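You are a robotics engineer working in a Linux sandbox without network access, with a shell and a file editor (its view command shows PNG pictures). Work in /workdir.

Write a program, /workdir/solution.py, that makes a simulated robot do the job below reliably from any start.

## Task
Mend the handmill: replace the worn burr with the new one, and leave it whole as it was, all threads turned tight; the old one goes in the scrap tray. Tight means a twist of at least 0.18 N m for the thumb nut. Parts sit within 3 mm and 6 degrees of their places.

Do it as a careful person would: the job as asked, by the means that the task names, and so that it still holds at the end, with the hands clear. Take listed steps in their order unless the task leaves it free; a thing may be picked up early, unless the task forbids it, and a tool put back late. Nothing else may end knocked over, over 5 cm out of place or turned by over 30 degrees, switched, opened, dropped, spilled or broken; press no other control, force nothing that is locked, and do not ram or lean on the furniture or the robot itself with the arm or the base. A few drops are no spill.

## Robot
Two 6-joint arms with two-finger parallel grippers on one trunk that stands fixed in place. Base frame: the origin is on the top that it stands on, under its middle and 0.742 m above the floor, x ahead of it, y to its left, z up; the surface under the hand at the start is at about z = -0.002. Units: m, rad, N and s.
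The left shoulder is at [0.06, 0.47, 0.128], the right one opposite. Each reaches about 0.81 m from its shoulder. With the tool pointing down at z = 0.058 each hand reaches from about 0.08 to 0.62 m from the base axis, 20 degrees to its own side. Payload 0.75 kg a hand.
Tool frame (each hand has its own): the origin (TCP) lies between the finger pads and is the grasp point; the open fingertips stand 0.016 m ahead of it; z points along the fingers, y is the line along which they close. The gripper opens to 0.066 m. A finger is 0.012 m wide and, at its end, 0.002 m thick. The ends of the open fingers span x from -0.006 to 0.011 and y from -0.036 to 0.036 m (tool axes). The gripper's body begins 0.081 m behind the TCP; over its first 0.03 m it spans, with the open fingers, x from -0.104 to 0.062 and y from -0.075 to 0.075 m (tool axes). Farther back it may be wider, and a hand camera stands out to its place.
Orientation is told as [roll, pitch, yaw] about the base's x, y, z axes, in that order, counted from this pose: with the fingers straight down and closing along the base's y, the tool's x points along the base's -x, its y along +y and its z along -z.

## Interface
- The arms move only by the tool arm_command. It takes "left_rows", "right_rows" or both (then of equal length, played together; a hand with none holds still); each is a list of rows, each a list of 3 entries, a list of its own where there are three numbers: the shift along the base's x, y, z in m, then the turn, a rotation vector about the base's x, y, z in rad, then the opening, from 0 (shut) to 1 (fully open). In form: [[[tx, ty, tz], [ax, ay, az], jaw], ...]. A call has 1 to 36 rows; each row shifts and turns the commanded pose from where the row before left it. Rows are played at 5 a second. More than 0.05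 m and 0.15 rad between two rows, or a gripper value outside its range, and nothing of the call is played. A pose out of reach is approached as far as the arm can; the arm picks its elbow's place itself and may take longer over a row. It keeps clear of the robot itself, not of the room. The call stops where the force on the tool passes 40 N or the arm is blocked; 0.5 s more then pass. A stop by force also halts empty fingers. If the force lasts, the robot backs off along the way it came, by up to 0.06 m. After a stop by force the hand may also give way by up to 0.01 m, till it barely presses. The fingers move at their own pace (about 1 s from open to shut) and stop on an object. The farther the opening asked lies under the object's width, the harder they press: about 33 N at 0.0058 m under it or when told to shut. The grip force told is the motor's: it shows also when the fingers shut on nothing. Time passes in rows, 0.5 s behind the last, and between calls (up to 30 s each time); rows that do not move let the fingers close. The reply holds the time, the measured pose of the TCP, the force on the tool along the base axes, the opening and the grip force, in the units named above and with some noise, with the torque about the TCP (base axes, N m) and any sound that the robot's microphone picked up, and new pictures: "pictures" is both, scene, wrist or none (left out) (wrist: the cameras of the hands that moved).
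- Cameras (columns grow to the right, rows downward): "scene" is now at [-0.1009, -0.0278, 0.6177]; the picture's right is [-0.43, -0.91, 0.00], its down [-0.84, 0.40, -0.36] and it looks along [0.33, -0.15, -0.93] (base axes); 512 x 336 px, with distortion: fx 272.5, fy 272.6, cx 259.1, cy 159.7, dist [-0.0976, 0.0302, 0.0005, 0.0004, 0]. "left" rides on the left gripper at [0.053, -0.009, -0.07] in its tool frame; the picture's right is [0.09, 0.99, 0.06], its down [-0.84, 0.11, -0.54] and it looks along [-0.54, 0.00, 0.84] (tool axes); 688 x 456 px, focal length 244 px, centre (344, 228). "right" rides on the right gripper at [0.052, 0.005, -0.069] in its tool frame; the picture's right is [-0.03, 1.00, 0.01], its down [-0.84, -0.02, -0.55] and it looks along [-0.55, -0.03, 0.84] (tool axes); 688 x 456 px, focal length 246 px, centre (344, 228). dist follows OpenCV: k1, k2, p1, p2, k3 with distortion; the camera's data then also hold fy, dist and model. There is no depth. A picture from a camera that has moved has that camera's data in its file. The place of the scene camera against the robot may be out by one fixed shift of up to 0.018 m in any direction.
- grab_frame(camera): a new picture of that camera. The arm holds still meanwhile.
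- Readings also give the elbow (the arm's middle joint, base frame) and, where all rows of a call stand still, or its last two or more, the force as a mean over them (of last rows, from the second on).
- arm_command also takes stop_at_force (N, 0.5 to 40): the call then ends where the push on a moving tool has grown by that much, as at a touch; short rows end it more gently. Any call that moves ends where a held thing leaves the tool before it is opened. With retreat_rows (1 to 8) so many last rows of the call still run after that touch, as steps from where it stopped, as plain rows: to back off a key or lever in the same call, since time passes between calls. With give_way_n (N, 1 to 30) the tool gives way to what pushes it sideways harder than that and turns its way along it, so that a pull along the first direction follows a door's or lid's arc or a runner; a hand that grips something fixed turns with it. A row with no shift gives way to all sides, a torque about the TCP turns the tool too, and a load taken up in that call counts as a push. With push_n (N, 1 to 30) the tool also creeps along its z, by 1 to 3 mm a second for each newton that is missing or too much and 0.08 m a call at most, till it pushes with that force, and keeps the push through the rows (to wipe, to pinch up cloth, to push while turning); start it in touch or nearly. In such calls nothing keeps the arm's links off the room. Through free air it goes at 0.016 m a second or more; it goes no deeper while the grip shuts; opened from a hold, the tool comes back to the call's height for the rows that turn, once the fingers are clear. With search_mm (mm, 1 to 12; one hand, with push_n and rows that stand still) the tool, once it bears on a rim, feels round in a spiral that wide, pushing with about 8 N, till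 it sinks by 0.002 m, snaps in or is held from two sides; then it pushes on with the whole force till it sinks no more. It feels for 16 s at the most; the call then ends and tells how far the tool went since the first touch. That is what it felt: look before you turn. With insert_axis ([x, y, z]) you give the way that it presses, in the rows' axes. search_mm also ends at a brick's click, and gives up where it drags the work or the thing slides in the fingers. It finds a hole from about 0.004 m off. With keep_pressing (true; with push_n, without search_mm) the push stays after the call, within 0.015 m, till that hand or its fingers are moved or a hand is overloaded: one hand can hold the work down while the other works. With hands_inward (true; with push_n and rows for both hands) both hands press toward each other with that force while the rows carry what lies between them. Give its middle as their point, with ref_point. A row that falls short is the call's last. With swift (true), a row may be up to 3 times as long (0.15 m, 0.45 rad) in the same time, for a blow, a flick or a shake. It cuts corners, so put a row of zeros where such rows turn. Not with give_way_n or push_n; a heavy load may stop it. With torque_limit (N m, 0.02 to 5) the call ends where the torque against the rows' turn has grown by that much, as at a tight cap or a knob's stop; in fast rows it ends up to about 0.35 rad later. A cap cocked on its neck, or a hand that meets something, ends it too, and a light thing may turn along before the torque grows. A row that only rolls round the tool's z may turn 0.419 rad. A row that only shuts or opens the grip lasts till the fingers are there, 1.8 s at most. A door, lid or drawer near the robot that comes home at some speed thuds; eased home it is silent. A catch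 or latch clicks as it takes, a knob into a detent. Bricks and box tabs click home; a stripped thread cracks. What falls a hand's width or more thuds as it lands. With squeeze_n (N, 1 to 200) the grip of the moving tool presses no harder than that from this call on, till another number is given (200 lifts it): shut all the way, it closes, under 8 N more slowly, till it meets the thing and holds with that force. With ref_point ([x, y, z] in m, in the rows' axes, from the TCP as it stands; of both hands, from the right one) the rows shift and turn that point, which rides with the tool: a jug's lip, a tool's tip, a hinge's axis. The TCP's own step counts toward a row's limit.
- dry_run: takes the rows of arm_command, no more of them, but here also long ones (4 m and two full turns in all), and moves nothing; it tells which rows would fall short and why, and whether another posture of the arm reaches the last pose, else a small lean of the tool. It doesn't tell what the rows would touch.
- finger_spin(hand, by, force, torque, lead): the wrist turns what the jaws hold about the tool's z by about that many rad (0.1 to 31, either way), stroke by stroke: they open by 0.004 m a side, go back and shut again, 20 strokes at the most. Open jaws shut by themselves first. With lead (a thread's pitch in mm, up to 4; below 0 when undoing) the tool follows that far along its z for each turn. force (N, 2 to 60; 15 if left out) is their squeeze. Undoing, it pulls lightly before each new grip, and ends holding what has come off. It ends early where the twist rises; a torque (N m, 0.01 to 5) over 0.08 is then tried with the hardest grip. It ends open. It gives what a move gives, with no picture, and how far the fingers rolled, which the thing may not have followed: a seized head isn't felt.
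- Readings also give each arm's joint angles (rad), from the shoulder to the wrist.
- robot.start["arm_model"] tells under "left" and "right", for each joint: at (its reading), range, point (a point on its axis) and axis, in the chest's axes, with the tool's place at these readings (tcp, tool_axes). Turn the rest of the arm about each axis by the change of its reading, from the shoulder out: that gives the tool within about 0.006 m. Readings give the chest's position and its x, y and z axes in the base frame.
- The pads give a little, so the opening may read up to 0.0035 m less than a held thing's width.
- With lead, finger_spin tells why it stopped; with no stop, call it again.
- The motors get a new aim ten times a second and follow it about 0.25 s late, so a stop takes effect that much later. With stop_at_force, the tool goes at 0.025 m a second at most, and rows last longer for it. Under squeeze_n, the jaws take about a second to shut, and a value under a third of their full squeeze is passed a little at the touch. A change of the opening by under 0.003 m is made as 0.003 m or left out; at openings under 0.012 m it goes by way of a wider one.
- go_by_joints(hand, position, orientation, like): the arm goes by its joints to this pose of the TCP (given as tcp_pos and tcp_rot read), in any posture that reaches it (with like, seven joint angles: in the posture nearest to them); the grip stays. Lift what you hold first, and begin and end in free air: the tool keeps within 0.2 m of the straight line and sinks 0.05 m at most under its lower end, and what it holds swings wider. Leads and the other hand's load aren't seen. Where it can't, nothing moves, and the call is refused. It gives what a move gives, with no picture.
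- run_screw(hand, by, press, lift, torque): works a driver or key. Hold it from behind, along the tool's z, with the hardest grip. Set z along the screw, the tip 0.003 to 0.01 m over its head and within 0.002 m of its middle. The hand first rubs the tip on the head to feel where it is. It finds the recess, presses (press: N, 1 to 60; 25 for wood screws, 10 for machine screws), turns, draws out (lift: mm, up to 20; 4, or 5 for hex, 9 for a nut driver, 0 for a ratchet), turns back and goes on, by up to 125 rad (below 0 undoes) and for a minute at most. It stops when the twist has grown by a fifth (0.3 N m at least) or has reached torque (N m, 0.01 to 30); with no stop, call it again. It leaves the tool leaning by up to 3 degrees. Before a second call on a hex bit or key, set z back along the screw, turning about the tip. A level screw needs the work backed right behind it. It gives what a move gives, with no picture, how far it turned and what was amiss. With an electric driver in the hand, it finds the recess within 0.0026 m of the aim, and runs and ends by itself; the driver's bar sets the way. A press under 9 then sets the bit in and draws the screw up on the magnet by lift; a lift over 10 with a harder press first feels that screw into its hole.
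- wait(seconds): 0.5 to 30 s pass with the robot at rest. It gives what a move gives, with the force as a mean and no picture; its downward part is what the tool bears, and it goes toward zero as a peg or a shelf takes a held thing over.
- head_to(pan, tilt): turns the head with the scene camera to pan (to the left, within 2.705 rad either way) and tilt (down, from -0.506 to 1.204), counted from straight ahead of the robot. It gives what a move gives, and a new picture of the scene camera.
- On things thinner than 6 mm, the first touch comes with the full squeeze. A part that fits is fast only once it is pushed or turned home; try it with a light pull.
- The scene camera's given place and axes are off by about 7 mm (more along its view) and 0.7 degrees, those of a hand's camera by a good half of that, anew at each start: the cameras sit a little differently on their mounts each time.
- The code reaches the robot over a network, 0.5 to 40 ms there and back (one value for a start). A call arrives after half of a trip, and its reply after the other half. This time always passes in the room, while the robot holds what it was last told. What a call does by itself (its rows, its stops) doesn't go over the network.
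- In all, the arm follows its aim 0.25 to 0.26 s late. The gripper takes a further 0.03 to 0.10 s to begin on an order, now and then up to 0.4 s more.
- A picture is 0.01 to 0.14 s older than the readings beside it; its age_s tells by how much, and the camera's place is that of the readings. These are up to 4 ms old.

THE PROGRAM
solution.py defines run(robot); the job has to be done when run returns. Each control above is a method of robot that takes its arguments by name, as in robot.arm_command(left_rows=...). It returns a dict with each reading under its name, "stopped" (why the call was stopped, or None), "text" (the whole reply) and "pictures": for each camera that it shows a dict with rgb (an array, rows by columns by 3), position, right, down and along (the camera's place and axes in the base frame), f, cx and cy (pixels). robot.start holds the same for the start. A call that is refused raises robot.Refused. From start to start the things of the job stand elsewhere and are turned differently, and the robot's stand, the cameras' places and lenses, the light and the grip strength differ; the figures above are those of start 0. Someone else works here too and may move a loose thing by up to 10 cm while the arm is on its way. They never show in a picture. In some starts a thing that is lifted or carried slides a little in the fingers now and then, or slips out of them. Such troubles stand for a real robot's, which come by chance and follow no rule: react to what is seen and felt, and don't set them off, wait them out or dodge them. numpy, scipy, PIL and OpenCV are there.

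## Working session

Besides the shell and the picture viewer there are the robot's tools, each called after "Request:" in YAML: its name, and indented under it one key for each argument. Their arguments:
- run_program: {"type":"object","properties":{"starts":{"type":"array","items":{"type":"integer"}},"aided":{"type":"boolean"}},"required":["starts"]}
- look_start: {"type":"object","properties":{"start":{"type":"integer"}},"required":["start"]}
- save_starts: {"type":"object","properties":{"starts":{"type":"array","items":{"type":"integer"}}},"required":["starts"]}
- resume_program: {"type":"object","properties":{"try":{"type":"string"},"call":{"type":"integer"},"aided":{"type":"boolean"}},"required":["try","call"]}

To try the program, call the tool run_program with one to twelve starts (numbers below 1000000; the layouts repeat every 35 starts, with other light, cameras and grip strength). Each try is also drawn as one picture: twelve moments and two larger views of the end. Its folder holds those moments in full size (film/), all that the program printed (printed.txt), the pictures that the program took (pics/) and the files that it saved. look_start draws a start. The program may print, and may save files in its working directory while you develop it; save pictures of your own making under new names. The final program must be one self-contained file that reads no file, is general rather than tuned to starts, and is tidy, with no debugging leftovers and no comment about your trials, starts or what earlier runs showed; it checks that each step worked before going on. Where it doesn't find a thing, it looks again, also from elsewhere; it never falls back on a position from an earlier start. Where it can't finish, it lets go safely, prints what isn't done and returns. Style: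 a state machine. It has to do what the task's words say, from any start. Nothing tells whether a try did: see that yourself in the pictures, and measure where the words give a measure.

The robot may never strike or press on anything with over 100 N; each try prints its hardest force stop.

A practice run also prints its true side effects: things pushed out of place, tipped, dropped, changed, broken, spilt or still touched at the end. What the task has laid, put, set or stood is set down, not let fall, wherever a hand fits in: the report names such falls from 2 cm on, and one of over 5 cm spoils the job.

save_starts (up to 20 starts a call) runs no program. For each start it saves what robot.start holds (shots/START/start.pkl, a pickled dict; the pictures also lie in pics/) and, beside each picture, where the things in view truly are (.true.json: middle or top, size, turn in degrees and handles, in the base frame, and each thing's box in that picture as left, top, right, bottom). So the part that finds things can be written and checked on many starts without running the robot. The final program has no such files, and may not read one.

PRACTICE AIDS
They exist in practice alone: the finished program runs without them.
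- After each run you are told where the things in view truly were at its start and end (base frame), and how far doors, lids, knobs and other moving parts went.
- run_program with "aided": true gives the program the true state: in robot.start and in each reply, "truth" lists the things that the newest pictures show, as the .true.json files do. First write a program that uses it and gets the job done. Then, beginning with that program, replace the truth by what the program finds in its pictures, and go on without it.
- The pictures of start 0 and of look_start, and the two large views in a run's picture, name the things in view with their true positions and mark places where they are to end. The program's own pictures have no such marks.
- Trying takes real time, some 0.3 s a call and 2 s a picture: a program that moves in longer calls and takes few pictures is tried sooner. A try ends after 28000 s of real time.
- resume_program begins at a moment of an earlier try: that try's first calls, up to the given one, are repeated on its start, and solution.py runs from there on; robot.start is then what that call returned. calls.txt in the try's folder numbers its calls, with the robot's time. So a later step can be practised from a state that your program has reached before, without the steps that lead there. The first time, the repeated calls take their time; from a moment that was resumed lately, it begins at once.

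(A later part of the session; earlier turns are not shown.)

```bash
cd /workdir && cat src/a_geom.py src/b_parts.py
```

```text
"""Mends the handmill: takes it apart, swaps the worn burr for the new one and rebuilds it.

Things are found by fitting their outlines to the pictures. The mill is screwed down, so it
also serves as the reference against which the arms' readings are corrected.
"""
from collections import namedtuple
from dataclasses import dataclass, field
from functools import cached_property
from itertools import product

import cv2
import numpy as np
from scipy.spatial.transform import Rotation

MM = 0.001
DOWN = np.diag([-1.0, 1.0, -1.0])
norm = np.linalg.norm


# ---------------------------------------------------------------------------- poses

def frame(axes=np.eye(3), origin=(0, 0, 0)):
    pose = np.eye(4)
    pose[:3, :3], pose[:3, 3] = axes, origin
    return pose


def shift(x=0.0, y=0.0, z=0.0):
    return frame(origin=(x, y, z))


def turn(x=0.0, y=0.0, z=0.0):
    return frame(cv2.Rodrigues(np.array([x, y, z], float))[0])


def inverse(pose):
    return frame(pose[:3, :3].T, -pose[:3, :3].T @ pose[:3, 3])


def apply(pose, points):
    return np.asarray(points) @ pose[:3, :3].T + pose[:3, 3]


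def squared_up(columns):
    u, _, v = np.linalg.svd(np.transpose(columns))
    return u @ v


def offset(pose, start):
    """Turn and shift, along the outer axes, that lead from start to pose."""
    spin = Rotation.from_matrix(pose[:3, :3] @ start[:3, :3].T).as_rotvec()
    return np.r_[spin, pose[:3, 3] - start[:3, 3]]


def moved(start, step):
    return frame(turn(*step[:3])[:3, :3] @ start[:3, :3], start[:3, 3] + step[3:])


def heading(pose):
    return np.arctan2(pose[1, 0], pose[0, 0])


def lean(pose):
    return np.arccos(np.clip(pose[2, 2], -1, 1))


def upright(pose):
    return shift(*pose[:3, 3]) @ turn(z=heading(pose))


def apart(a, b):
    """Level distance between two poses."""
    return norm(a[:2, 3] - b[:2, 3])


def wrap(angle, period=2 * np.pi):
    return (angle + period / 2) % period - period / 2


def span(half, step):
    count = int(half / step + 1e-6)
    return np.arange(-count, count + 1) * step


# ---------------------------------------------------------------------------- shapes
# Each piece gives the edges that an eye would see on it, as rows of point and tangent, and
# tells which points it hides from that eye. Pieces are measured in mm.

def line(a, b, count=None):
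    a, b = np.asarray(a, float), np.asarray(b, float)
    length = norm(b - a)
    count = count or int(length ** 0.7) + 1
    share = (np.arange(count)[:, None] + 0.8) / (count + 0.6)
    return np.hstack([a + share * (b - a), np.tile((b - a) / length, (count, 1))])


def ring(radius, z):
    count = int(9 * radius ** 0.5)
    angle = (np.arange(count) + 0.5) * 2 * np.pi / count
    cos, sin = np.cos(angle), np.sin(angle)
    return np.c_[radius * cos, radius * sin, 0 * cos + z, -sin, cos, 0 * cos]


class Turned:
    """A surface of revolution through (radius, z) corners; faint corners show no edge."""

    def __init__(self, *corners, faint=()):
        self.corners, self.faint = corners, faint

    def edges(self, eye):
        found = [ring(r, z) for i, (r, z) in enumerate(self.corners) if r and i not in self.faint]
        for (r0, z0), (r1, z1) in zip(self.corners, self.corners[1:]):
            if z1 - z0 < 3.5:
                continue
            cosine = (r0 + (r1 - r0) * (eye[2] - z0) / (z1 - z0)) / (norm(eye[:2]) + 1e-9)
            for side in (1, -1) if abs(cosine) < 0.9 else ():
                angle = np.arctan2(eye[1], eye[0]) + side * np.arccos(cosine)
                out = np.array([np.cos(angle), np.sin(angle)])
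                found.append(line([*r0 * out, z0], [*r1 * out, z1]))
        return found

    def hides(self, points, eye):
        reach = norm(eye - points, axis=1)
        (x, y, z), (dx, dy, dz) = points.T, (eye - points).T / reach
        hidden = np.zeros(len(points), bool)
        for (r0, z0), (r1, z1) in zip(self.corners, self.corners[1:]):
            if z0 == z1:
                t = (z0 - z) / dz
                r = np.hypot(x + t * dx, y + t * dy)
                hidden |= (t > 1.5) & (t < reach) & ((r - r0) * (r - r1) < 0)
                continue
            slope = (r1 - r0) / (z1 - z0)
            r = r0 + slope * (z - z0)
            a, b = dx * dx + dy * dy - (slope * dz) ** 2, x * dx + y * dy - r * slope * dz
            root = np.sqrt(b * b - a * (x * x + y * y - r * r))
            for t in ((root - b) / a, (-root - b) / a):
                hidden |= (t > 1.5) & (t < reach) & ((z + t * dz - z0) * (z + t * dz - z1) < 0)
        return hidden


class Block:
    """A solid between two rectangles, each given as (x from, x to, y from, y to, z)."""

    SKIN = 0.2

    def __init__(self, low, high):
        self.low, self.high = np.array(low, float), np.array(high, float)

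    def corners(self):
        return [[(level[i], level[j], level[4]) for i, j in ((0, 2), (1, 2), (1, 3), (0, 3))]
                for level in (self.low, self.high)]

    def edges(self, eye):
        low, high = self.corners()
        return [line(high[i], other) for i in range(4) for other in (high[i - 1], low[i])]

    def outside(self, points):
        x, y, z = np.atleast_2d(points).T
        share = (z[:, None] - self.low[4]) / (self.high[4] - self.low[4])
        x0, x1, y0, y1, _ = (self.low + share * (self.high - self.low)).T
        return np.c_[x0 - x, x - x1, y0 - y, y - y1, self.low[4] - z, z - self.high[4]] + self.SKIN

    def hides(self, points, eye):
        here, there = self.outside(points), self.outside(eye)
        crossing = here / (here - there)
        enters = np.where(there < here, crossing, 0).max(1)
        leaves = np.where(there < here, 1, crossing).min(1)
        return np.maximum(enters, 0) < np.minimum(leaves, 1)


class Board(Block):
    """A level board with rounded edges, of which only the outline shows."""

    SKIN = 0.8

    def edges(self, eye, rounding=1.7):
        found = []
        for out, (up, z) in product(((1, 0, 0), (0, 1, 0), (-1, 0, 0), (0, -1, 0)),
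                                    ((1, self.high[4]), (-1, self.low[4]))):
            out, half = np.array(out, float), np.array([self.high[1], self.high[3], 0])
            along = np.array([-out[1], out[0], 0])
            middle = out * (half - rounding) + [0, 0, z - up * rounding]
            sight = eye - middle
            if (sight @ out > 0) != (up * sight[2] > 0):
                normal = abs(sight[2]) * out + [0, 0, up * abs(sight @ out)]
                middle += rounding * normal / norm(normal)
                found.append(line(middle - along * half, middle + along * half))
        return found


class Hole(Block):
    """The mouth of a square hole."""

    def edges(self, eye):
        return super().edges(eye)[::2]

    def hides(self, points, eye):
        return np.zeros(len(points), bool)


def oblong(a, b, z):
    return -a, a, -b, b, z


def square(a, z):
    return oblong(a, a, z)


class Body:
    """Pieces, each at its own (x, y, z), that move together; unit turns their mm into m."""

    def __init__(self, pieces, unit=MM):
        self.pieces, self.unit = pieces, unit

    def edges(self, eye):
        rows = np.vstack([edge + np.r_[at, 0, 0, 0] for piece, at in self.pieces
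                          for edge in piece.edges(eye / self.unit - at)])
        return rows[:, :3] * self.unit, rows[:, 3:]

    def hides(self, points, eye):
        with np.errstate(all="ignore"):
            return np.any([piece.hides(points / self.unit - at, eye / self.unit - at)
                           for piece, at in self.pieces], axis=0)


def placed(*pieces, x=0.0, z=0.0):
    return [(piece, np.array([x, 0.0, z])) for piece in pieces]


def fingers(gap):
    """Both fingers in the tool frame, a little oversize, for what they hide."""
    pieces = []
    for side in (1, -1):
        def level(x0, x1, inner, outer, z):
            return (x0, x1, *sorted([side * (gap / MM / 2 + inner), side * (gap / MM / 2 + outer)]), z)
        tip, middle = level(-1.8, 9.7, -0.8, 3, 16.5), level(-17, 18, 3, 21, -25)
        pieces += [Block(middle, tip), Block(level(-32, 30, 7, 45, -66), middle)]
    return Body(placed(*pieces))


class FingerEdges:
    """The three sharp edges of each fingertip, which place a hand's camera on its tool."""

    def __init__(self, gap):
        self.half = gap / MM / 2

    def edges(self, eye):
        found = []
        for side in (1, -1):
            def at(x, out, z):
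                return x, side * (self.half + out), z
            found += [line(at(-1.4, 0.1, 14.4), at(-18.9, 4.92, -34.6), 30),
                      line(at(-0.3, 0, 15.4), at(8.0, 0, 15.3), 8),
                      line(at(8.9, 2.43, 14.3), at(16.9, 19.28, -24.7), 30)]
        return found

    def hides(self, points, eye):
        return np.zeros(len(points), bool)


# ---------------------------------------------------------------------------- the mill

SPINDLE_TOP = 183.0
MILL_BASE = placed(
    Board(oblong(75.1, 68.2, 0), oblong(75.1, 68.2, 8.3)),
    Block(square(53.6, 8.3), square(53.6, 62.0)),
    Board(square(58.8, 61.2), square(58.8, 63.6)),
    Turned((46.5, 63.6), (46.5, 67.2), (44.5, 69.5), (30.1, 69.5), (30.1, 73.3), (27, 76.5), (0, 76.5),
           faint=(2, 5)),
    Block(square(7.3, 76.5), square(7.3, 81.3)),
    Block(square(7.3, 81.3), square(6.1, 85.0)),
    Turned((3.8, 85.0), (3.8, 182.0), (2.8, SPINDLE_TOP), (0, SPINDLE_TOP), faint=(0, 1)))
BURR = placed(
    Turned((0, 0), (27.1, 0), (27.1, 12.4), (9, 12.4), faint=(3,)),
    Hole(square(8.1, 0), square(8.1, 12.4)))
RUNNER = placed(
    Turned((0, 0), (27.2, 0), (27.2, 8.0), (11.7, 13.0), (11.7, 72.5), (0, 72.5)),
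    Block(square(6.8, 72.5), square(6.8, 82.2)),
    Block(square(6.8, 82.2), square(5.4, 84.1)),
    Turned((4.6, 84.1)))
HOPPER = placed(
    Turned((34.9, 0), (34.9, 34.6), (22.8, 44.3), (22.8, 52.9), (45.4, 69.7), (45.4, 84.2),
           (42.4, 84.2), (42.4, 71.8), (19.2, 54.1), (0, 44.0)))
CRANK = (placed(Turned((0, 0), (14.5, 0), (14.5, 12.5), (8, 12.5), (8, 0), faint=(3, 4)),
                Hole(square(7.1, 0), square(7.1, 12.5)))
         + placed(Board(oblong(41, 6.7, 0), oblong(41, 6.7, 4.7)), x=50.5)
         + placed(Turned((5.7, 4.7), (5.7, 11.2), (10.5, 16.8), (11.9, 32.2), (10.8, 41.1), (0, 44.5),
                         faint=(1, 3)), x=82.9))
NUT = placed(Turned((10, 0), (10, 5.4), (14.4, 5.4), (14.4, 15.5), (4.3, 15.5), (0, 15.5), faint=(0, 1)))

ON_MILL, IN_HAND, ON_TABLE = "on the mill", "in a hand", "on the table"
IN_TRAY, LOST = "in the scrap tray", "not found"


@dataclass(eq=False)
class Part:
    """A loose part of the mill. Lengths are in the mm of its pieces."""
    name: str
    pieces: list
    side: str                 # the hand that works on it
    seat: float               # height of its foot on the mill
    gates: tuple              # heights of its foot where it has to slip over something
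    bulk: tuple               # upright columns that it fills: x, radius and top
    ways: int                 # how many ways round it fits
    tips: tuple               # where the middle of the fingertips goes to grip it
    tilt: float               # how far the fingers then point forward, rad
    width: float              # what lies between the pads
    grips: int = 24           # from how many sides it can be gripped
    landmark: bool = False    # it still sits exactly as the maker put it
    place: str = ON_MILL
    pose: np.ndarray = field(default_factory=frame)    # against its seat, the tool or the room

    @property
    def height(self):
        return self.bulk[-1][2]

    @property
    def opening(self):
        return min(self.width + 17, 66) * MM


def make_parts():
    burr = dict(pieces=BURR, side="right", seat=76.5, gates=(SPINDLE_TOP, 85), bulk=((0, 27, 12.4),),
                ways=4, tips=(3.5, 0, 5.8), tilt=0.68, width=54.2)
    return (Part("thumb nut", NUT, "left", seat=174.1, gates=(SPINDLE_TOP,), bulk=((0, 14.4, 15.5),),
                 ways=12, tips=(-1.5, 0, 2.5), tilt=0.0, width=28.8),
            Part("crank", CRANK, "left", seat=161.7, gates=(SPINDLE_TOP, 173),
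                 bulk=((0, 14.5, 12.5), (40, 14.5, 5), (83, 12, 44.5)),
                 ways=1, tips=(27, 0, -2), tilt=0.2, width=13.4, grips=2),
            Part("hopper", HOPPER, "left", seat=69.5, gates=(SPINDLE_TOP, 100), bulk=((0, 45.4, 84.2),),
                 ways=12, tips=(0, 44, 74), tilt=0.35, width=3.0, landmark=True),
            Part("runner", RUNNER, "right", seat=88.9, gates=(SPINDLE_TOP,), bulk=((0, 27, 13), (0, 12, 84.1)),
                 ways=4, tips=(4, 0, 44), tilt=0.5, width=23.0, landmark=True),
            Part("worn burr", landmark=True, **burr),
            Part("new burr", place=LOST, **burr))


class Trouble(Exception):
    """A step did not work out."""


class Slipped(Trouble):
    """The part is no longer in the fingers."""
```

```bash
cd /workdir && cat src/c_view.py; cat dev/wrap.py; cat ed.py; cat v.py; cat solution.py
```

```text
# ---------------------------------------------------------------------------- seeing

Fit = namedtuple("Fit", "pose quality weight")
NO_FIT = Fit(None, 0.0, None)


def ranked(fits):
    return sorted(fits, key=lambda fit: -fit.quality)


def camera_pose(picture):
    axes = squared_up([picture["right"], picture["down"], picture["along"]])
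    return frame(axes, picture["position"])


def variations(pose, pivot, *choices):
    """The pose moved by every combination of turns and shifts along the pivot's axes."""
    steps = np.array(list(product(*[np.atleast_1d(choice) for choice in choices])), float)
    moves = np.tile(np.eye(4), (len(steps), 1, 1))
    moves[:, :3, :3], moves[:, :3, 3] = Rotation.from_rotvec(steps[:, :3]).as_matrix(), steps[:, 3:]
    return pivot @ moves @ inverse(pivot) @ pose


class View:
    """A picture, the place of its camera, and the (body, pose) pairs that block its sight."""

    DIRECTIONS = 16

    def __init__(self, picture, pose, blockers=()):
        self.picture, self.pose, self.blockers = picture, pose, list(blockers)
        self.rgb = np.asarray(picture["rgb"], np.float32)
        self.size = np.array(self.rgb.shape[1::-1])

    @cached_property
    def slopes(self):
        """Products of the colour gradients, in units of what stands out from the grain."""
        smooth = cv2.GaussianBlur(self.rgb, (0, 0), 0.9)
        gx, gy = cv2.Sobel(smooth, -1, 1, 0) / 8, cv2.Sobel(smooth, -1, 0, 1) / 8
        light = (cv2.GaussianBlur(smooth.mean(2), (0, 0), 4) + 30) / 130
        slopes = np.dstack([(gx * gx).sum(2), (gx * gy).sum(2), (gy * gy).sum(2)])
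        slopes /= light[..., None] ** 2
        grain = np.percentile(slopes[..., 0] + slopes[..., 2], 35)
        return slopes / np.float32(1.5 + 3 * grain)

    @staticmethod
    def across(slopes, nx, ny):
        """How strong an edge is whose normal is (nx, ny)."""
        xx, xy, yy = np.moveaxis(slopes, -1, 0)
        return np.sqrt(np.maximum(5 * (xx * nx * nx + 2 * xy * nx * ny + yy * ny * ny) - 4 * (xx + yy), 0))

    @cached_property
    def edge_maps(self):
        maps = []
        for angle in np.arange(self.DIRECTIONS, dtype=np.float32) * np.pi / self.DIRECTIONS:
            strength = self.across(self.slopes, -np.sin(angle), np.cos(angle)) ** 2
            maps.append(np.pad(cv2.GaussianBlur(strength / (strength + 3), (0, 0), 1.0), 1))
        return np.array(maps)

    def project(self, points):
        local = apply(inverse(self.pose), points)
        depth = np.maximum(local[..., 2], 1e-3)
        x, y = np.clip(local[..., 0] / depth, -9, 9), np.clip(local[..., 1] / depth, -9, 9)
        lens = self.picture
        if lens.get("dist") is not None:
            k1, k2, p1, p2, k3 = lens["dist"]
            rr = x * x + y * y
            gain = 1 + rr * (k1 + rr * (k2 + rr * k3))
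            gain = np.where(rr < 3, gain, 1)
            x, y = (x * gain + 2 * p1 * x * y + p2 * (rr + 2 * x * x),
                    y * gain + 2 * p2 * x * y + p1 * (rr + 2 * y * y))
        return np.stack([x * lens["f"] + lens["cx"] - 0.5,
                         y * (lens.get("fy") or lens["f"]) + lens["cy"] - 0.5], -1)

    def shows(self, points):
        pixels = self.project(points)
        seen = np.all((pixels > 3) & (pixels < self.size - 4), axis=1)
        for body, pose in self.blockers:
            back = inverse(pose)
            seen &= ~body.hides(apply(back, points), apply(back, self.pose[:3, 3]))
        return seen

    def colours(self, points):
        u, v = np.moveaxis(np.clip(np.rint(self.project(points)), 0, self.size - 1).astype(int), -1, 0)
        return self.rgb[v, u]

    def outline(self, body, pose):
        eye = apply(inverse(pose), self.pose[:3, 3])
        points, tangents = body.edges(eye)
        seen = np.flatnonzero(~body.hides(points, eye) & self.shows(apply(pose, points)))
        cells = self.project(apply(pose, points[seen])) // 2.5 @ [1, 1000]
        seen = seen[np.sort(np.unique(cells, return_index=True)[1])]
        return points[seen], tangents[seen]

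    def scores(self, body, pose, poses, most=160):
        """How well the picture bears out the body at each of many poses near one pose."""
        points, tangents = self.outline(body, pose)
        if len(points) < 15:
            return np.zeros(len(poses))
        some = np.linspace(0, len(points) - 1, min(most, len(points))).astype(int)
        ends = np.array([points[some], points[some] + MM * tangents[some]])[:, None]
        scores = []
        for batch in np.array_split(poses, len(poses) // 1000 + 1):
            pixels, ahead = self.project(ends @ batch[:, :3, :3].transpose(0, 2, 1) + batch[:, None, :3, 3])
            dx, dy = np.moveaxis(ahead - pixels, -1, 0)
            direction = np.rint(np.arctan2(dy, dx) * self.DIRECTIONS / np.pi).astype(int) % self.DIRECTIONS
            u, v = np.moveaxis(np.clip(pixels + 1.5, 0, self.size + 1).astype(int), -1, 0)
            scores.append(self.edge_maps[direction, v, u].sum(1) / (len(some) + 10))
        return np.concatenate(scores)

    def match(self, pixels, normals, radius):
        """Distance along each normal to the likeliest edge, and the trust in that edge."""
        steps = span(radius + 1, 0.5)
        places = (pixels[:, None] + steps[:, None] * normals[:, None]).astype(np.float32)
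        strength = self.across(cv2.remap(self.slopes, places, None, cv2.INTER_CUBIC),
                               normals[:, :1], normals[:, 1:])
        before, at, after = strength[:, :-2], strength[:, 1:-1], strength[:, 2:]
        trust = ((at >= before) & (at > after) & (at > 1)) * at / (at + 3)
        best = np.arange(len(at)), np.argmax(trust * np.exp(-(steps[1:-1] / radius) ** 2), axis=1)
        bend = np.minimum(before[best] - 2 * at[best] + after[best], -1e-6)
        return steps[1:-1][best[1]] + np.clip((before[best] - after[best]) / bend, -1, 1) / 4, trust[best]

    def refine(self, body, pose, expected, pivot, spread, radii=(5, 4, 3, 2, 2, 1.5)):
        """Pulls the body's outline onto the picture's edges. It is taken to lie near the expected
        pose: within spread, three turns and three shifts along the pivot's axes."""
        prior = 0.5 / np.square(spread)
        for radius in radii:
            points, tangents = self.outline(body, pose)
            if len(points) < 15:
                return NO_FIT
            places = apply(pose, points)
            pixels = self.project(places)
            normals = (self.project(apply(pose, points + 1e-5 * tangents)) - pixels) @ [[0, 1], [-1, 0]]
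            normals /= norm(normals, axis=1, keepdims=True) + 1e-12
            distance, trust = self.match(pixels, normals, radius)
            motions = [np.cross(axis, places - pivot[:3, 3]) for axis in pivot[:3, :3].T] + list(pivot[:3, :3].T)
            slope = np.array([((self.project(places + 1e-5 * motion) - pixels) * normals).sum(1) / 1e-5
                              for motion in motions])
            astray = offset(inverse(pivot) @ pose @ inverse(expected) @ pivot, np.eye(4))
            left = distance
            for _ in range(5):
                weighted = slope * trust / (1 + (left / (0.5 * radius)) ** 2) ** 2
                weight = weighted @ slope.T
                step = np.linalg.solve(weight + np.diag(prior), weighted @ distance - prior * astray)
                left = distance - step @ slope
            pose = pivot @ moved(np.eye(4), step) @ inverse(pivot) @ pose
        borne_out = np.minimum(2 * trust, 1) * (abs(left) < 1)
        return Fit(pose, borne_out.sum() / (len(points) + 10), weight)

    def fit(self, body, expected, pivot, spread, poses, tries=3):
        """Refines the expected pose and the likeliest of many others, and returns the best."""
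        scores = self.scores(body, expected, poses)
        return ranked(self.refine(body, pose, expected, pivot, spread)
                      for pose in [expected, *poses[np.argsort(-scores)[:tries * tries:tries]]])[0]

    def best(self, body, pose, *choices):
        poses = variations(pose, pose, *choices)
        scores = self.scores(body, pose, poses)
        return Fit(poses[scores.argmax()], scores.max(), None)

    def search(self, body, middle, half, ways, cell=0.06):
        """Fits, best first, of a body that stands anywhere in a level field round a middle."""
        core = Body([(piece, at) for piece, at in body.pieces if isinstance(piece, Turned) and not at[0]],
                    body.unit)
        step = max(1.2 * norm(middle - self.pose[:3, 3]) / self.picture["f"], 1.3 * MM)
        around, near = span(cell / 2 + step, step), span(step, step)
        places = [self.best(core, shift(*middle + [x, y, 0]), 0, 0, 0, around, around, 0)
                  for x, y in product(span(half[0], cell), span(half[1], cell))]
        fits = []
        for place in ranked(places)[:8]:
            pose = ranked(self.best(body, place.pose @ turn(z=yaw), 0, 0, span(0.4, 0.05), near, near, near)
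                          for yaw in np.arange(0, 6.28 / ways, np.pi / 4))[0].pose
            fits.append(self.refine(body, pose, pose, pose, [0.015, 0.015, 0.1, 0.01, 0.01, 3 * step]))
        return ranked(fits)


class TableMap:
    """The top of the table as a view shows it, cell by cell."""

    CELL = 0.004

    def __init__(self, view, level):
        x, y = np.meshgrid(np.arange(-0.08, 0.56, self.CELL), span(0.52, self.CELL), indexing="ij")
        self.points = np.dstack([x, y, 0 * x + level])
        self.seen = view.shows(self.points.reshape(-1, 3)).reshape(x.shape)
        red, green, blue = np.moveaxis(np.log(cv2.medianBlur(view.colours(self.points), 3) + 8), -1, 0)
        self.redness = red - green
        self.tint = np.dstack([red - green, 0.5 * (blue - green), 0.15 * (red + green)])

    def ring(self, inner, outer):
        radius = np.hypot(*np.meshgrid(*[span(outer, self.CELL)] * 2))
        return np.uint8((radius >= inner) & (radius <= outer))

    def near(self, pose, radius):
        return norm(self.points[..., :2] - pose[:2, 3], axis=2) < radius

    def without_specks(self, cells, radius):
        return cv2.morphologyEx(np.uint8(cells), cv2.MORPH_OPEN, self.ring(0, radius)) > 0

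    def depth(self, cells):
        """How far each of the cells lies from their border."""
        return self.CELL * cv2.distanceTransform(np.uint8(cells), cv2.DIST_L2, 5)

    @cached_property
    def bare(self):
        """The cells of the large stretches that have the table's own, even colour."""
        x, y, _ = np.moveaxis(self.points, -1, 0)
        middle = self.seen & (abs(x - 0.17) < 0.17) & (abs(y) < 0.33)
        alike = norm(self.tint - np.median(self.tint[middle], axis=0), axis=2) < 0.2
        even = norm(cv2.morphologyEx(self.tint, cv2.MORPH_GRADIENT, np.ones((3, 3))), axis=2) < 0.075
        plain = self.without_specks(self.seen & alike & even, 0.006)
        count, labels = cv2.connectedComponents(np.uint8(plain))
        sizes = np.bincount(labels[middle & plain], minlength=count)
        return sizes[labels] > 0.1 * sizes.max()

    def mean_redness(self, inner, outer):
        """The redness in a ring round each cell, and the share of that ring which is seen."""
        ring = self.ring(inner, outer)
        total, share = (cv2.filter2D(np.float32(values), -1, ring / ring.sum(), borderType=cv2.BORDER_CONSTANT)
                        for values in (self.redness * self.seen, self.seen))
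        return total / (share + 1e-3), share

    def tray(self):
        """The pose of the red tray, x along its longer side, or None."""
        (inside, share), (around, _) = self.mean_redness(0, 0.042), self.mean_redness(0.08, 0.1)
        contrast = (inside - np.maximum(around, np.median(self.redness[self.seen]))) * (share > 0.6)
        while contrast.max() > 0.15:
            peak = np.unravel_index(contrast.argmax(), contrast.shape)
            near = self.near(shift(*self.points[peak]), 0.095)
            red = self.without_specks(near & self.seen & (self.redness > inside[peak] - contrast[peak] / 2), 0.009)
            if red.sum() * self.CELL ** 2 > 0.007:
                (x, y), (length, width), angle = cv2.minAreaRect(np.float32(self.points[red][:, :2]))
                if 0.075 < min(length, width) < 0.125 and max(length, width) < 0.15:
                    return shift(x, y) @ turn(z=np.radians(angle + 90 * (width > length)))
            contrast[near] = 0
        return None


"""dev wrapper: logs calls, prints traces, saves checkpoints"""
import sys; sys.path.insert(0,'/workdir/dev'); sys.path.insert(0,'/workdir')
import mend, pickle, time, os, shutil, copy
from mend import *
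from base import Log, truth, extra
np.set_printoptions(precision=1,suppress=True,linewidth=190)
TN={'thumb nut':'thumb','crank':'crank','hopper':'brass','runner':'runner','worn burr':'worn','new burr':'new'}
class G: n=0; pic=None; f=None; job=None; views=None; first=None
def say(*a): print(G.n,*a,file=G.f,flush=True)
def sp(p): return f"{p[:3,3]*1e3} r{np.degrees(Rotation.from_matrix(p[:3,:3]).as_euler('xyz'))}"
def patch(cls,name):
    def deco(fn):
        old=getattr(cls,name); setattr(cls,name,lambda s,*a,**k: fn(old,s,*a,**k))
    return deco
@patch(Link,'call')
def _(old,s,name,**k):
    G.n+=1; r=old(s,name,**k)
    if r.get('pictures'): G.pic=r
    if name=='arm_command' and extra(r): say('   !',extra(r))
    return r
def keep(view,body,fit,tag):
    if G.views and fit.pose is not None: pickle.dump((G.n,tag,fit.quality,view.project(apply(fit.pose,view.outline(body,fit.pose)[0]))),G.views); G.views.flush()
@patch(View,'fit')
def _(old,s,body,*a,**k):
    G.fit=old(s,body,*a,**k); G.body=body; return G.fit
def anchor(b):
    t=G.first; return b.calibration.mill[:3,3]-[*t['centre'][:2],t['foot_top_z'][0]-69.5*b.unit] if t else None
@patch(Bench,'sight_mill')
def _(old,s,arm,view,near):
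    p=inverse(s.calibration.mill)@arm.pose(); vp=view.pose; ok=old(s,arm,view,near); q=inverse(s.calibration.mill)@arm.pose()
    v2=copy.copy(view); v2.pose=vp; keep(v2,G.body,G.fit,'mill')
    raw=inverse(G.fit.pose)@vp@inverse(arm.camera) if G.fit.pose is not None else p
    say(f'   mill {arm.side[0]} q{G.fit.quality:.2f} raw',offset(raw,p)*1e3,'took',offset(q,p)*1e3,f'unit {s.unit*1e3:.3f} yaw {np.degrees(heading(s.calibration.mill)):.1f}',s.calibration.mill[:3,3]*1e3); return ok
@patch(Bench,'measure')
def _(old,s,part,view,*a,**k):
    p=s.pose(part); ok=old(s,part,view,*a,**k); q=s.pose(part); keep(view,G.body,G.fit,part.name); t=truth(G.pic,TN[part.name]); e=''
    if t and G.first: e=f"ERR {(apply(q,np.array([40*(part.name=='crank'),0,part.height/2])*s.unit)-anchor(s)-t['centre'])*1e3} yaw {np.degrees(wrap(heading(q)-np.radians(t['yaw']),6.283/part.ways)):.0f} tilt {np.degrees(lean(q)):.0f}/{t['tilt']}"
    say(f'   {part.name} {part.place} q{G.fit.quality:.2f} d',offset(q,p)*1e3,sp(part.pose),e); return ok
@patch(Bench,'candidates')
def _(old,s,part,view,*a):
    r=old(s,part,view,*a); say('   cand',part.name,[(round(float(f.quality),2),f.pose[:3,3]*1e3) for f in r[:3]])
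    for f in r[:1]: keep(view,s.body(part),f,'cand')
    return r
@patch(TableMap,'tray')
def _(old,s,*a):
    r=old(s,*a); say('   tray',r is not None and sp(r)); return r
@patch(Arm,'shut')
def _(old,s): old(s); say('   shut',s.gap(),s.tells('grasp_force'))
@patch(Arm,'settle')
def _(old,s,goal,*a,**k):
    n=G.n; old(s,goal,*a,**k); say('   settle',G.n-n,offset(s.pose(),goal)*1e3)
@patch(Arm,'glide')
def _(old,s,goal,*a,**k):
    old(s,goal,*a,**k)
    if k.get('learn') is False: say('   push',offset(s.pose(),goal)*1e3,'F',s.tells('ft_force'),f'h {G.job.height():.1f}')
@patch(Arm,'screw')
def _(old,s,*a,**k):
    r=old(s,*a,**k); say(f'   screw {r} q6 {s.joints()[5]:.3f} twist {s.twist():.2f} gap {s.gap()}',(inverse(s.pose())@G.job.bench.on_spindle(183))[:3,3]*1e3,s.tells('ft_force')); return r
STATES='survey choose seek approach take unscrew lift park scrap mount start_thread screw_down tighten release check inspect recover give_up'.split()
def state(name):
    old=getattr(Job,name)
    def new(s):
        say(name.upper(),s.part.name,f'clock {s.bench.link.readings["clock"]} cpu {time.process_time():.0f} wall {time.time()-G.t0:.0f}')
        link=s.bench.link; r,rd=link.robot,link.readings; link.robot=None; link.readings={k:v for k,v in rd.items() if k!='pictures'}
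        pickle.dump((G.n,name,s,G.first),G.ck); G.ck.flush(); link.robot,link.readings=r,rd
        return old(s)
    setattr(Job,name,new)
for n in STATES:
    if hasattr(Job,n): state(n)
def checkpoints(run):
    import glob; f=open(glob.glob('/workdir/runs/'+run+'*')[0]+'/ck.pkl','rb')
    while True:
        try: yield pickle.load(f)
        except EOFError: return
def go(robot,resume=None,log=True,until=None):
    G.f=open('trace.txt','w'); G.ck=open('ck.pkl','wb'); G.views=open('views.pkl','wb'); G.t0=time.time()
    if log: robot=Log(robot)
    if resume:
        n,name,job,G.first=[c for c in checkpoints(resume[0]) if c[0]==resume[1]][-1]; G.job=job
        job.bench.link.robot=robot; job.bench.link.readings={**job.bench.link.readings,**robot.start}; first=getattr(job,resume[2] if len(resume)>2 else name)
        for p,q in zip(job.bench.parts,make_parts()):
            for k,v in vars(q).items():
                if k not in('landmark','place','pose'): setattr(p,k,v)
        keepsurvey=Job.survey
        def once(s): Job.survey=keepsurvey; return first
        Job.survey=once
    else:
        G.first=truth(robot.start,'brass'); G.job=job=Job(robot)
    job.run(); say('END',f'cpu {time.process_time():.0f} wall {time.time()-G.t0:.0f}')
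def sub(f,a,b):
    p='/workdir/src/'+[x for x in __import__('os').listdir('/workdir/src') if x.startswith(f)][0] if '/' not in f else '/workdir/'+f
    s=open(p).read(); assert s.count(a)==1,(s.count(a),a); open(p,'w').write(s.replace(a,b))
def between(f,a,z,b):
    p='/workdir/src/'+[x for x in __import__('os').listdir('/workdir/src') if x.startswith(f)][0] if '/' not in f else '/workdir/'+f
    s=open(p).read(); assert s.count(a)==1,(s.count(a),a); i=s.index(a); j=s.index(z,i+1); open(p,'w').write(s[:i]+b+s[j:])
import sys; sys.path.insert(0,'/workdir/dev')
from lg import *; from crop import tile
# usage: v.py run cols zoom x0,y0,x1,y1 idx[cam]...
L=load(sys.argv[1]); n=int(sys.argv[2]); k=float(sys.argv[3]); x0,y0,x1,y1=map(int,sys.argv[4].split(',')); ims=[]
for a in sys.argv[5:]:
    c={'l':'left','r':'right','s':'scene'}.get(a[-1]); i=int(a.rstrip('lrs'))
    c=c or list(L[i][2]['pictures'])[0]
    im=pic(L[i],c)['rgb'][:,:,::-1]
    if c!='scene': im=cv2.rotate(im,cv2.ROTATE_180)[y0:y1,x0:x1]
    im=cv2.resize((255*(im/255)**0.8).astype(np.uint8),None,fx=k,fy=k,interpolation=cv2.INTER_CUBIC); cv2.putText(im,a,(3,14),0,0.5,(0,255,255)); ims.append(im)
tile(ims,n,'/workdir/pics/a.png')
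import sys; sys.path.insert(0,'/workdir/dev')
import wrap
def run(robot): wrap.go(robot)
```

```bash
cd /workdir; ls runs/021_start0 runs/021_start5; wc -l runs/021_start*/trace.txt
```

```text
runs/021_start0:
calls.txt
ck.pkl
film
film.png
log.pkl
pics
printed.txt
solution.py
trace.txt
views.pkl

runs/021_start5:
calls.txt
ck.pkl
film
film.png
log.pkl
pics
printed.txt
solution.py
trace.txt
views.pkl
  330 runs/021_start0/trace.txt
  313 runs/021_start5/trace.txt
  643 total
```

```bash
cd /workdir && cut -c1-190 runs/021_start5/trace.txt | grep -v "stops so far" | sed -n 14,135p
```

```text
28    cand new burr [(0.61, array([ 153.5, -175.6,   -2.4])), (0.36, array([423.3, 121.5,  -1.1]))]
31    cand new burr [(0.83, array([ 146.2, -169.6,   -1.7]))]
31 CHOOSE new burr clock 89.0 cpu 31 wall 82
32 APPROACH thumb nut clock 93.5 cpu 32 wall 84
37    mill l q0.74 raw [ 0.3  2.4 -3.4  0.1  0.4  0.3] took [-0.   1.3 -0.5 -0.   0.4  0. ] unit 0.977 yaw -93.7 [199.9  43.3  -3. ]
37    thumb nut on the mill q0.68 d [ 0.6  7.3  0.1 -0.3  0.6 -1.5] [-0.6 -0.3 -1.5] r[-0.4  0.   0. ] ERR [-0.2  0.6 -0.7] yaw 0 tilt 0/0
37 TAKE thumb nut clock 107.3 cpu 33 wall 93
38    settle 1 [ 1.1  2.6 -0.4  0.2  0.6 -0.5]
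40    mill l q0.72 raw [ 0.4  0.7  3.4  0.2 -0.1 -0.4] took [ 0.2  0.5  0.9  0.1 -0.1 -0.5] unit 0.976 yaw -93.7 [200.   43.2  -2.4]
40    thumb nut on the mill q0.52 d [ 1.9 -0.9  0.   0.1 -0.6  0.4] [-0.  -0.2 -1.1] r[-0.4  0.1  0. ] ERR [-0.1  0.  -0.4] yaw 0 tilt 0/0
40 UNSCREW thumb nut clock 110.3 cpu 33 wall 96
44    settle 4 [-10.2  -0.3  -0.3  -0.2  -1.6   2.1]
45    shut 0.0266 33.1
47    screw False q6 2.780 twist -0.11 gap 0.0262 [ 0.7 -0.3 10.7] [-1.8  3.   1.5]
48    push [ 11.   -0.5   1.7  -0.   -0.1 -10.8] F [  1.    2.  -20.3] h 175.2
49    push [ 4.9 -2.2  1.9 -0.   0.   0.1] F [ 0.8 -4.9  1.9] h 175.2
52    settle 1 [-0.9  0.5 -4.3  0.4  0.5 -0.6]
53    shut 0.0269 33.1
55    screw False q6 2.779 twist -0.08 gap 0.0269 [ 1.8 -0.1 10. ] [-1.4  4.2 -0.2]
56    push [ 15.1   1.2   2.7  -0.1  -0.1 -10.9] F [ -0.5   4.8 -18.4] h 176.2
57    push [ 6.  -2.3  2.9 -0.1  0.   0.1] F [ 0.2 -3.9  3. ] h 176.2
60    mill l q0.68 raw [-0.9 -1.4  5.7 -0.2  0.1 -0.5] took [-0.1 -0.2  1.  -0.   0.  -0.2] unit 0.976 yaw -93.8 [200.1  43.2  -2.4]
60    thumb nut on the mill q0.63 d [ 0.6  1.3 -0.  -0.4  0.3 -1.5] [-0.3 -0.5  0.5] r[-0.1  0.  -0. ] ERR [-0.4  0.3 -0.8] yaw -9 tilt 0/0
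62    settle 2 [ 1.5 -1.1 -4.2 -0.1 -0.1 -1.3]
63    shut 0.0272 32.9
65    screw False q6 2.783 twist -0.12 gap 0.0272 [ 1.9 -0.2  9.4] [-2.5  5.4  0.1]
66    push [ 13.1   0.4   2.7  -0.   -0.1 -10.8] F [ -1.8   3.5 -12.7] h 175.7
67    push [ 2.9 -2.1  0.9 -0.1  0.   0.1] F [ 0.5 -4.5  2.8] h 175.7
71    settle 2 [ 0.6  1.9  4.6  1.1 -0.2  0.5]
72    shut 0.0266 32.7
74    screw False q6 2.783 twist -0.10 gap 0.0262 [ 0.9 -0.4 12. ] [0.7 3.1 0.1]
75    push [  7.1   1.7   3.8  -0.   -0.1 -10.9] F [ -1.2   4.1 -15.3] h 176.7
76    push [-2.  -0.9  4.1 -0.1  0.  -0. ] F [ 0.5 -4.3  3.2] h 176.7
80    settle 2 [-2.7 -0.5 -5.4 -0.2 -0.5  0.1]
81    shut 0.0269 33.2
83    screw False q6 2.787 twist -0.08 gap 0.0269 [ 1.7 -0.3 12.3] [-2.   5.7  0.2]
84    push [ 10.1   1.6   3.8  -0.    0.  -10.8] F [ -0.7   4.1 -16.4] h 177.8
85    push [ 3.  -1.1  3.9 -0.   0.1  0.1] F [ 0.8 -4.   0.8] h 177.8
88    mill l q0.69 raw [-0.8 -0.1  0.3 -0.2  0.  -0.3] took [-0.2  0.   0.  -0.   0.  -0. ] unit 0.976 yaw -93.8 [200.1  43.2  -2.4]
88    thumb nut on the mill q0.58 d [ 0.3  4.7 -0.4 -0.7  0.5 -0.6] [-0.5 -0.7  3. ] r[-0.3 -0.  -0. ] ERR [-0.6  0.5 -2.4] yaw -10 tilt 0/0
89    settle 1 [-0.4 -1.3  9.6 -0.9 -0.5 -0.1]
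90    shut 0.0272 33.2
92    screw False q6 2.788 twist -0.09 gap 0.0272 [ 2.2 -0.2 12.6] [-3.4  5.7  0.2]
93    push [ 14.   -0.6  -0.3  -0.   -0.2 -10.9] F [ -0.9   3.4 -16.9] h 178.2
94    push [ 4.8 -4.2 -1.1 -0.  -0.1 -0. ] F [ 1.2 -4.6  2.4] h 178.2
100    settle 4 [-1.4 -2.  -0.4  0.5 -0.8 -0.5]
101    shut 0.0266 32.9
103    screw False q6 2.774 twist -0.05 gap 0.0266 [ 1.9 -2.1 15.1] [-0.4  0.2 -2.4]
104    push [ 7.8 -4.4  3.4  1.   1.6 -1.8] F [-0.8  4.4 -3.8] h 179.2
104 LIFT thumb nut clock 238.7 cpu 35 wall 256
105    push [ 6.6 -7.4  0.2  1.3  0.9 -1.9] F [-1.8  6.6 -2.5] h 201.0
106    mill l q0.62 raw [ 4.1  1.3 -1.3  0.2  0.   0.1] took [ 1.6  0.8  0.   0.1  0.2 -0. ] unit 0.976 yaw -93.8 [200.   43.2  -2.3]
106    thumb nut in a hand q0.68 d [-79.4   1.1  -1.5   0.1   2.   -1.3] [ 0.  -0.  19.2] r[-176.9    3.3   41.6] ERR [ 0.6  3.2 -3.4] yaw 1 tilt 4/2
106 PARK thumb nut clock 240.1 cpu 35 wall 259
112    thumb nut in a hand q0.61 d [-4.7 -8.9  0.1  0.4 -0.5 -0.5] [-0.5  0.  19.7] r[-177.4    3.2   41.6] ERR [ 3.  -3.1 -2.8] yaw 1 tilt 1/3
113    settle 1 [-3.9 -0.5  4.8  0.2 -0.9 -0.3]
114    push [ 0.6  1.6 -1.7  0.6 -1.1  3.9] F [-6.6  5.5 26.9] h -1.1
115 RECOVER thumb nut clock 260.2 cpu 36 wall 280
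115 LIFT thumb nut clock 260.2 cpu 36 wall 280
116    push [ 5.7  5.9 -4.6 -0.2  0.   3.6] F [-0.2  1.4 -3.3] h 43.7
117    thumb nut in a hand q0.64 d [-5.  -4.5  0.1  0.1 -0.2 -0.2] [-0.8  0.1 20. ] r[-177.7    2.9   41.5] ERR [ 3.5 -2.4 -2.8] yaw 1 tilt 0/1
117 PARK thumb nut clock 262.4 cpu 36 wall 283
120    mill l q0.74 raw [16.9 17.3 14.7 -5.5 -3.   0.4] took [ 3.6  5.7  2.6 -5.8 -1.5 -0. ] unit 0.974 yaw -93.6 [198.7  44.2  -5.3]
120    thumb nut in a hand q0.63 d [  5.5 -13.2  -0.6   0.8   0.7   1. ] [ 0.2  0.1 18.9] r[-177.4    3.7   41.6] ERR [-2.9  4.  -2.4] yaw 2 tilt 2/2
122    settle 2 [-5.9 -3.9 -4.8  0.4 -0.9  0.8]
123    push [-1.7 -1.1  0.4  0.3 -0.5  1.9] F [-1.   0.9  5.4] h -0.1
124    push [-4.7 -3.7  0.7  0.3 -0.5  5.8] F [-1.5  5.6 19.1] h -0.2
124 RELEASE thumb nut clock 274.4 cpu 37 wall 296
125    push [-0.   0.  -0.   0.  -0.1  0.1] F [ 0.6 -3.3 -0.6] h -0.1
127 CHECK thumb nut clock 278.6 cpu 37 wall 298
128    mill l q0.73 raw [14.8  6.8 11.3 -0.3 -1.2 -0.1] took [ 3.   0.7  1.  -0.8 -0.   0.1] unit 0.974 yaw -93.6 [198.6  44.3  -5.7]
128    thumb nut on the table q0.70 d [ 5.5 14.7  1.1  1.1  0.5 -1.6] [169.6 175.9  -7.1] r[0.  0.6 0.1] ERR [-0.9  4.6 -1.6] yaw 2 tilt 1/0
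128 CHOOSE thumb nut clock 278.6 cpu 38 wall 300
128 APPROACH crank clock 278.6 cpu 38 wall 300
132    mill l q0.66 raw [ 3.3 -5.7  2.5 -0.7 -0.2 -0. ] took [ 0.5 -1.1 -0.2 -0.3  0.   0. ] unit 0.974 yaw -93.6 [198.7  44.1  -5.7]
132    crank on the mill q0.28 d [0. 0. 0. 0. 0. 0.] [0. 0. 0.] r[0. 0. 0.] ERR [24.6 -7.9  3.5] yaw 38 tilt 0/6
132 RECOVER crank clock 285.8 cpu 40 wall 306
134    push [ 1.1 -2.4  3.6  0.5 -0.5 -1.2] F [-1.9  7.3 -3.8] h 161.7
134 SEEK crank clock 290.4 cpu 40 wall 308
137    mill l q0.63 raw [-0.2 -0.7  1.9  1.7  0.5 -0.5] took [ 0.3 -1.   0.5  1.3  0.3 -0.3] unit 0.974 yaw -93.6 [198.9  44.1  -4.9]
137    cand crank []
137    cand crank [(0.42, array([176.2,  89.5,  12.4]))]
140    cand crank [(0.45, array([466. , 326.8, -10.2])), (0.43, array([  42.2, -256.7,   -6.6])), (0.42, array([387.4, 288.1,  -0.6]))]
143    cand crank []
143    cand crank [(0.4, array([455.4, 179. ,  -5.9]))]
144    cand crank [(0.48, array([  48.8, -249.9,    2.8])), (0.37, array([473.4,  95.9,  -9.2])), (0.36, array([-52.3, 320. ,   0.9]))]
148    cand crank []
148    cand crank [(0.44, array([449.9, 375.4,  -5.1]))]
150    mill l q0.76 raw [-0.5  1.2 -0.5  0.2 -0.2  0.9] took [ 0.1 -1.1 -0.5  0.1 -0.2  0.5] unit 0.974 yaw -93.6 [199.   44.   -4.9]
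150    cand crank []
150    cand crank []
152    cand crank []
152    cand crank []
152 RECOVER crank clock 340.4 cpu 49 wall 348
154    push [-2.8 -0.4  6.8 -0.4  2.5 -2.4] F [ 0.   0.5 -3.1] h 161.0
154 SEEK crank clock 344.4 cpu 49 wall 350
158    mill l q0.65 raw [ 2.5  0.   0.7  0.6  0.2 -0.5] took [ 0.8 -0.1  0.1  0.3  0.1 -0.2] unit 0.974 yaw -93.6 [199.   44.   -4.7]
158    cand crank []
158    cand crank [(0.4, array([179. ,  89.4,  14.5]))]
161    cand crank [(0.42, array([  43.7, -254.5,   -2.8])), (0.39, array([217.1, -22.1,  -7.8]))]
164    mill l q0.75 raw [ -5.1 -13.   -0.7   0.7   0.4   1.4] took [-1.2 -5.1 -0.8  1.   0.   0.6] unit 0.973 yaw -93.6 [198.9  44.2  -4.5]
164    cand crank []
164    cand crank []
165    cand crank [(0.47, array([ 311.1, -198.2,   -3.1])), (0.39, array([  45.6, -252.4,   -0.4]))]
169    mill l q0.77 raw [ 7.7 11.1  4.3 -0.5  1.5  3.1] took [1.  1.5 1.6 0.1 1.6 0.7] unit 0.971 yaw -93.6 [198.9  43.5  -4.1]
169    cand crank []
169    cand crank []
171    cand crank []
171    cand crank [(0.42, array([444.9, 242.8,  -6.3])), (0.38, array([448.7, 158.4,  -3. ])), (0.38, array([449.7, 374.3,  -2.1]))]
173    mill l q0.73 raw [-1.4  6.6  0.3  0.2 -0.1  0.8] took [-0.2  0.5  0.  -0.1 -0.1  0.1] unit 0.971 yaw -93.6 [198.8  43.5  -4.1]
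173    cand crank [(0.35, array([149.5, 112.9,  -2.1]))]
173    cand crank [(0.36, array([253.8, 109.4,  -5.8])), (0.35, array([149.5, 112.9,  -2.1]))]
175    cand crank []
175    cand crank []
175 RECOVER crank clock 397.0 cpu 61 wall 390
177    push [ 5.4 -0.6 12.5  0.2  2.3 -3.1] F [-0.4  0.4 -2.8] h 160.6
177 SEEK crank clock 401.1 cpu 61 wall 392
181    mill l q0.65 raw [-0.2  0.1  0.6  0.2 -0.  -0.1] took [-0.  -0.   0.1  0.1 -0.  -0. ] unit 0.971 yaw -93.6 [198.8  43.5  -4.1]
181    cand crank []
181    cand crank [(0.35, array([162.2,  80.2,  -5.7]))]
184    cand crank [(0.39, array([-26. , 353.2, -10.6])), (0.39, array([  -7.6, -386.3,   -3.4])), (0.35, array([150.5, 114. ,  -9.3]))]
187    cand crank []
```

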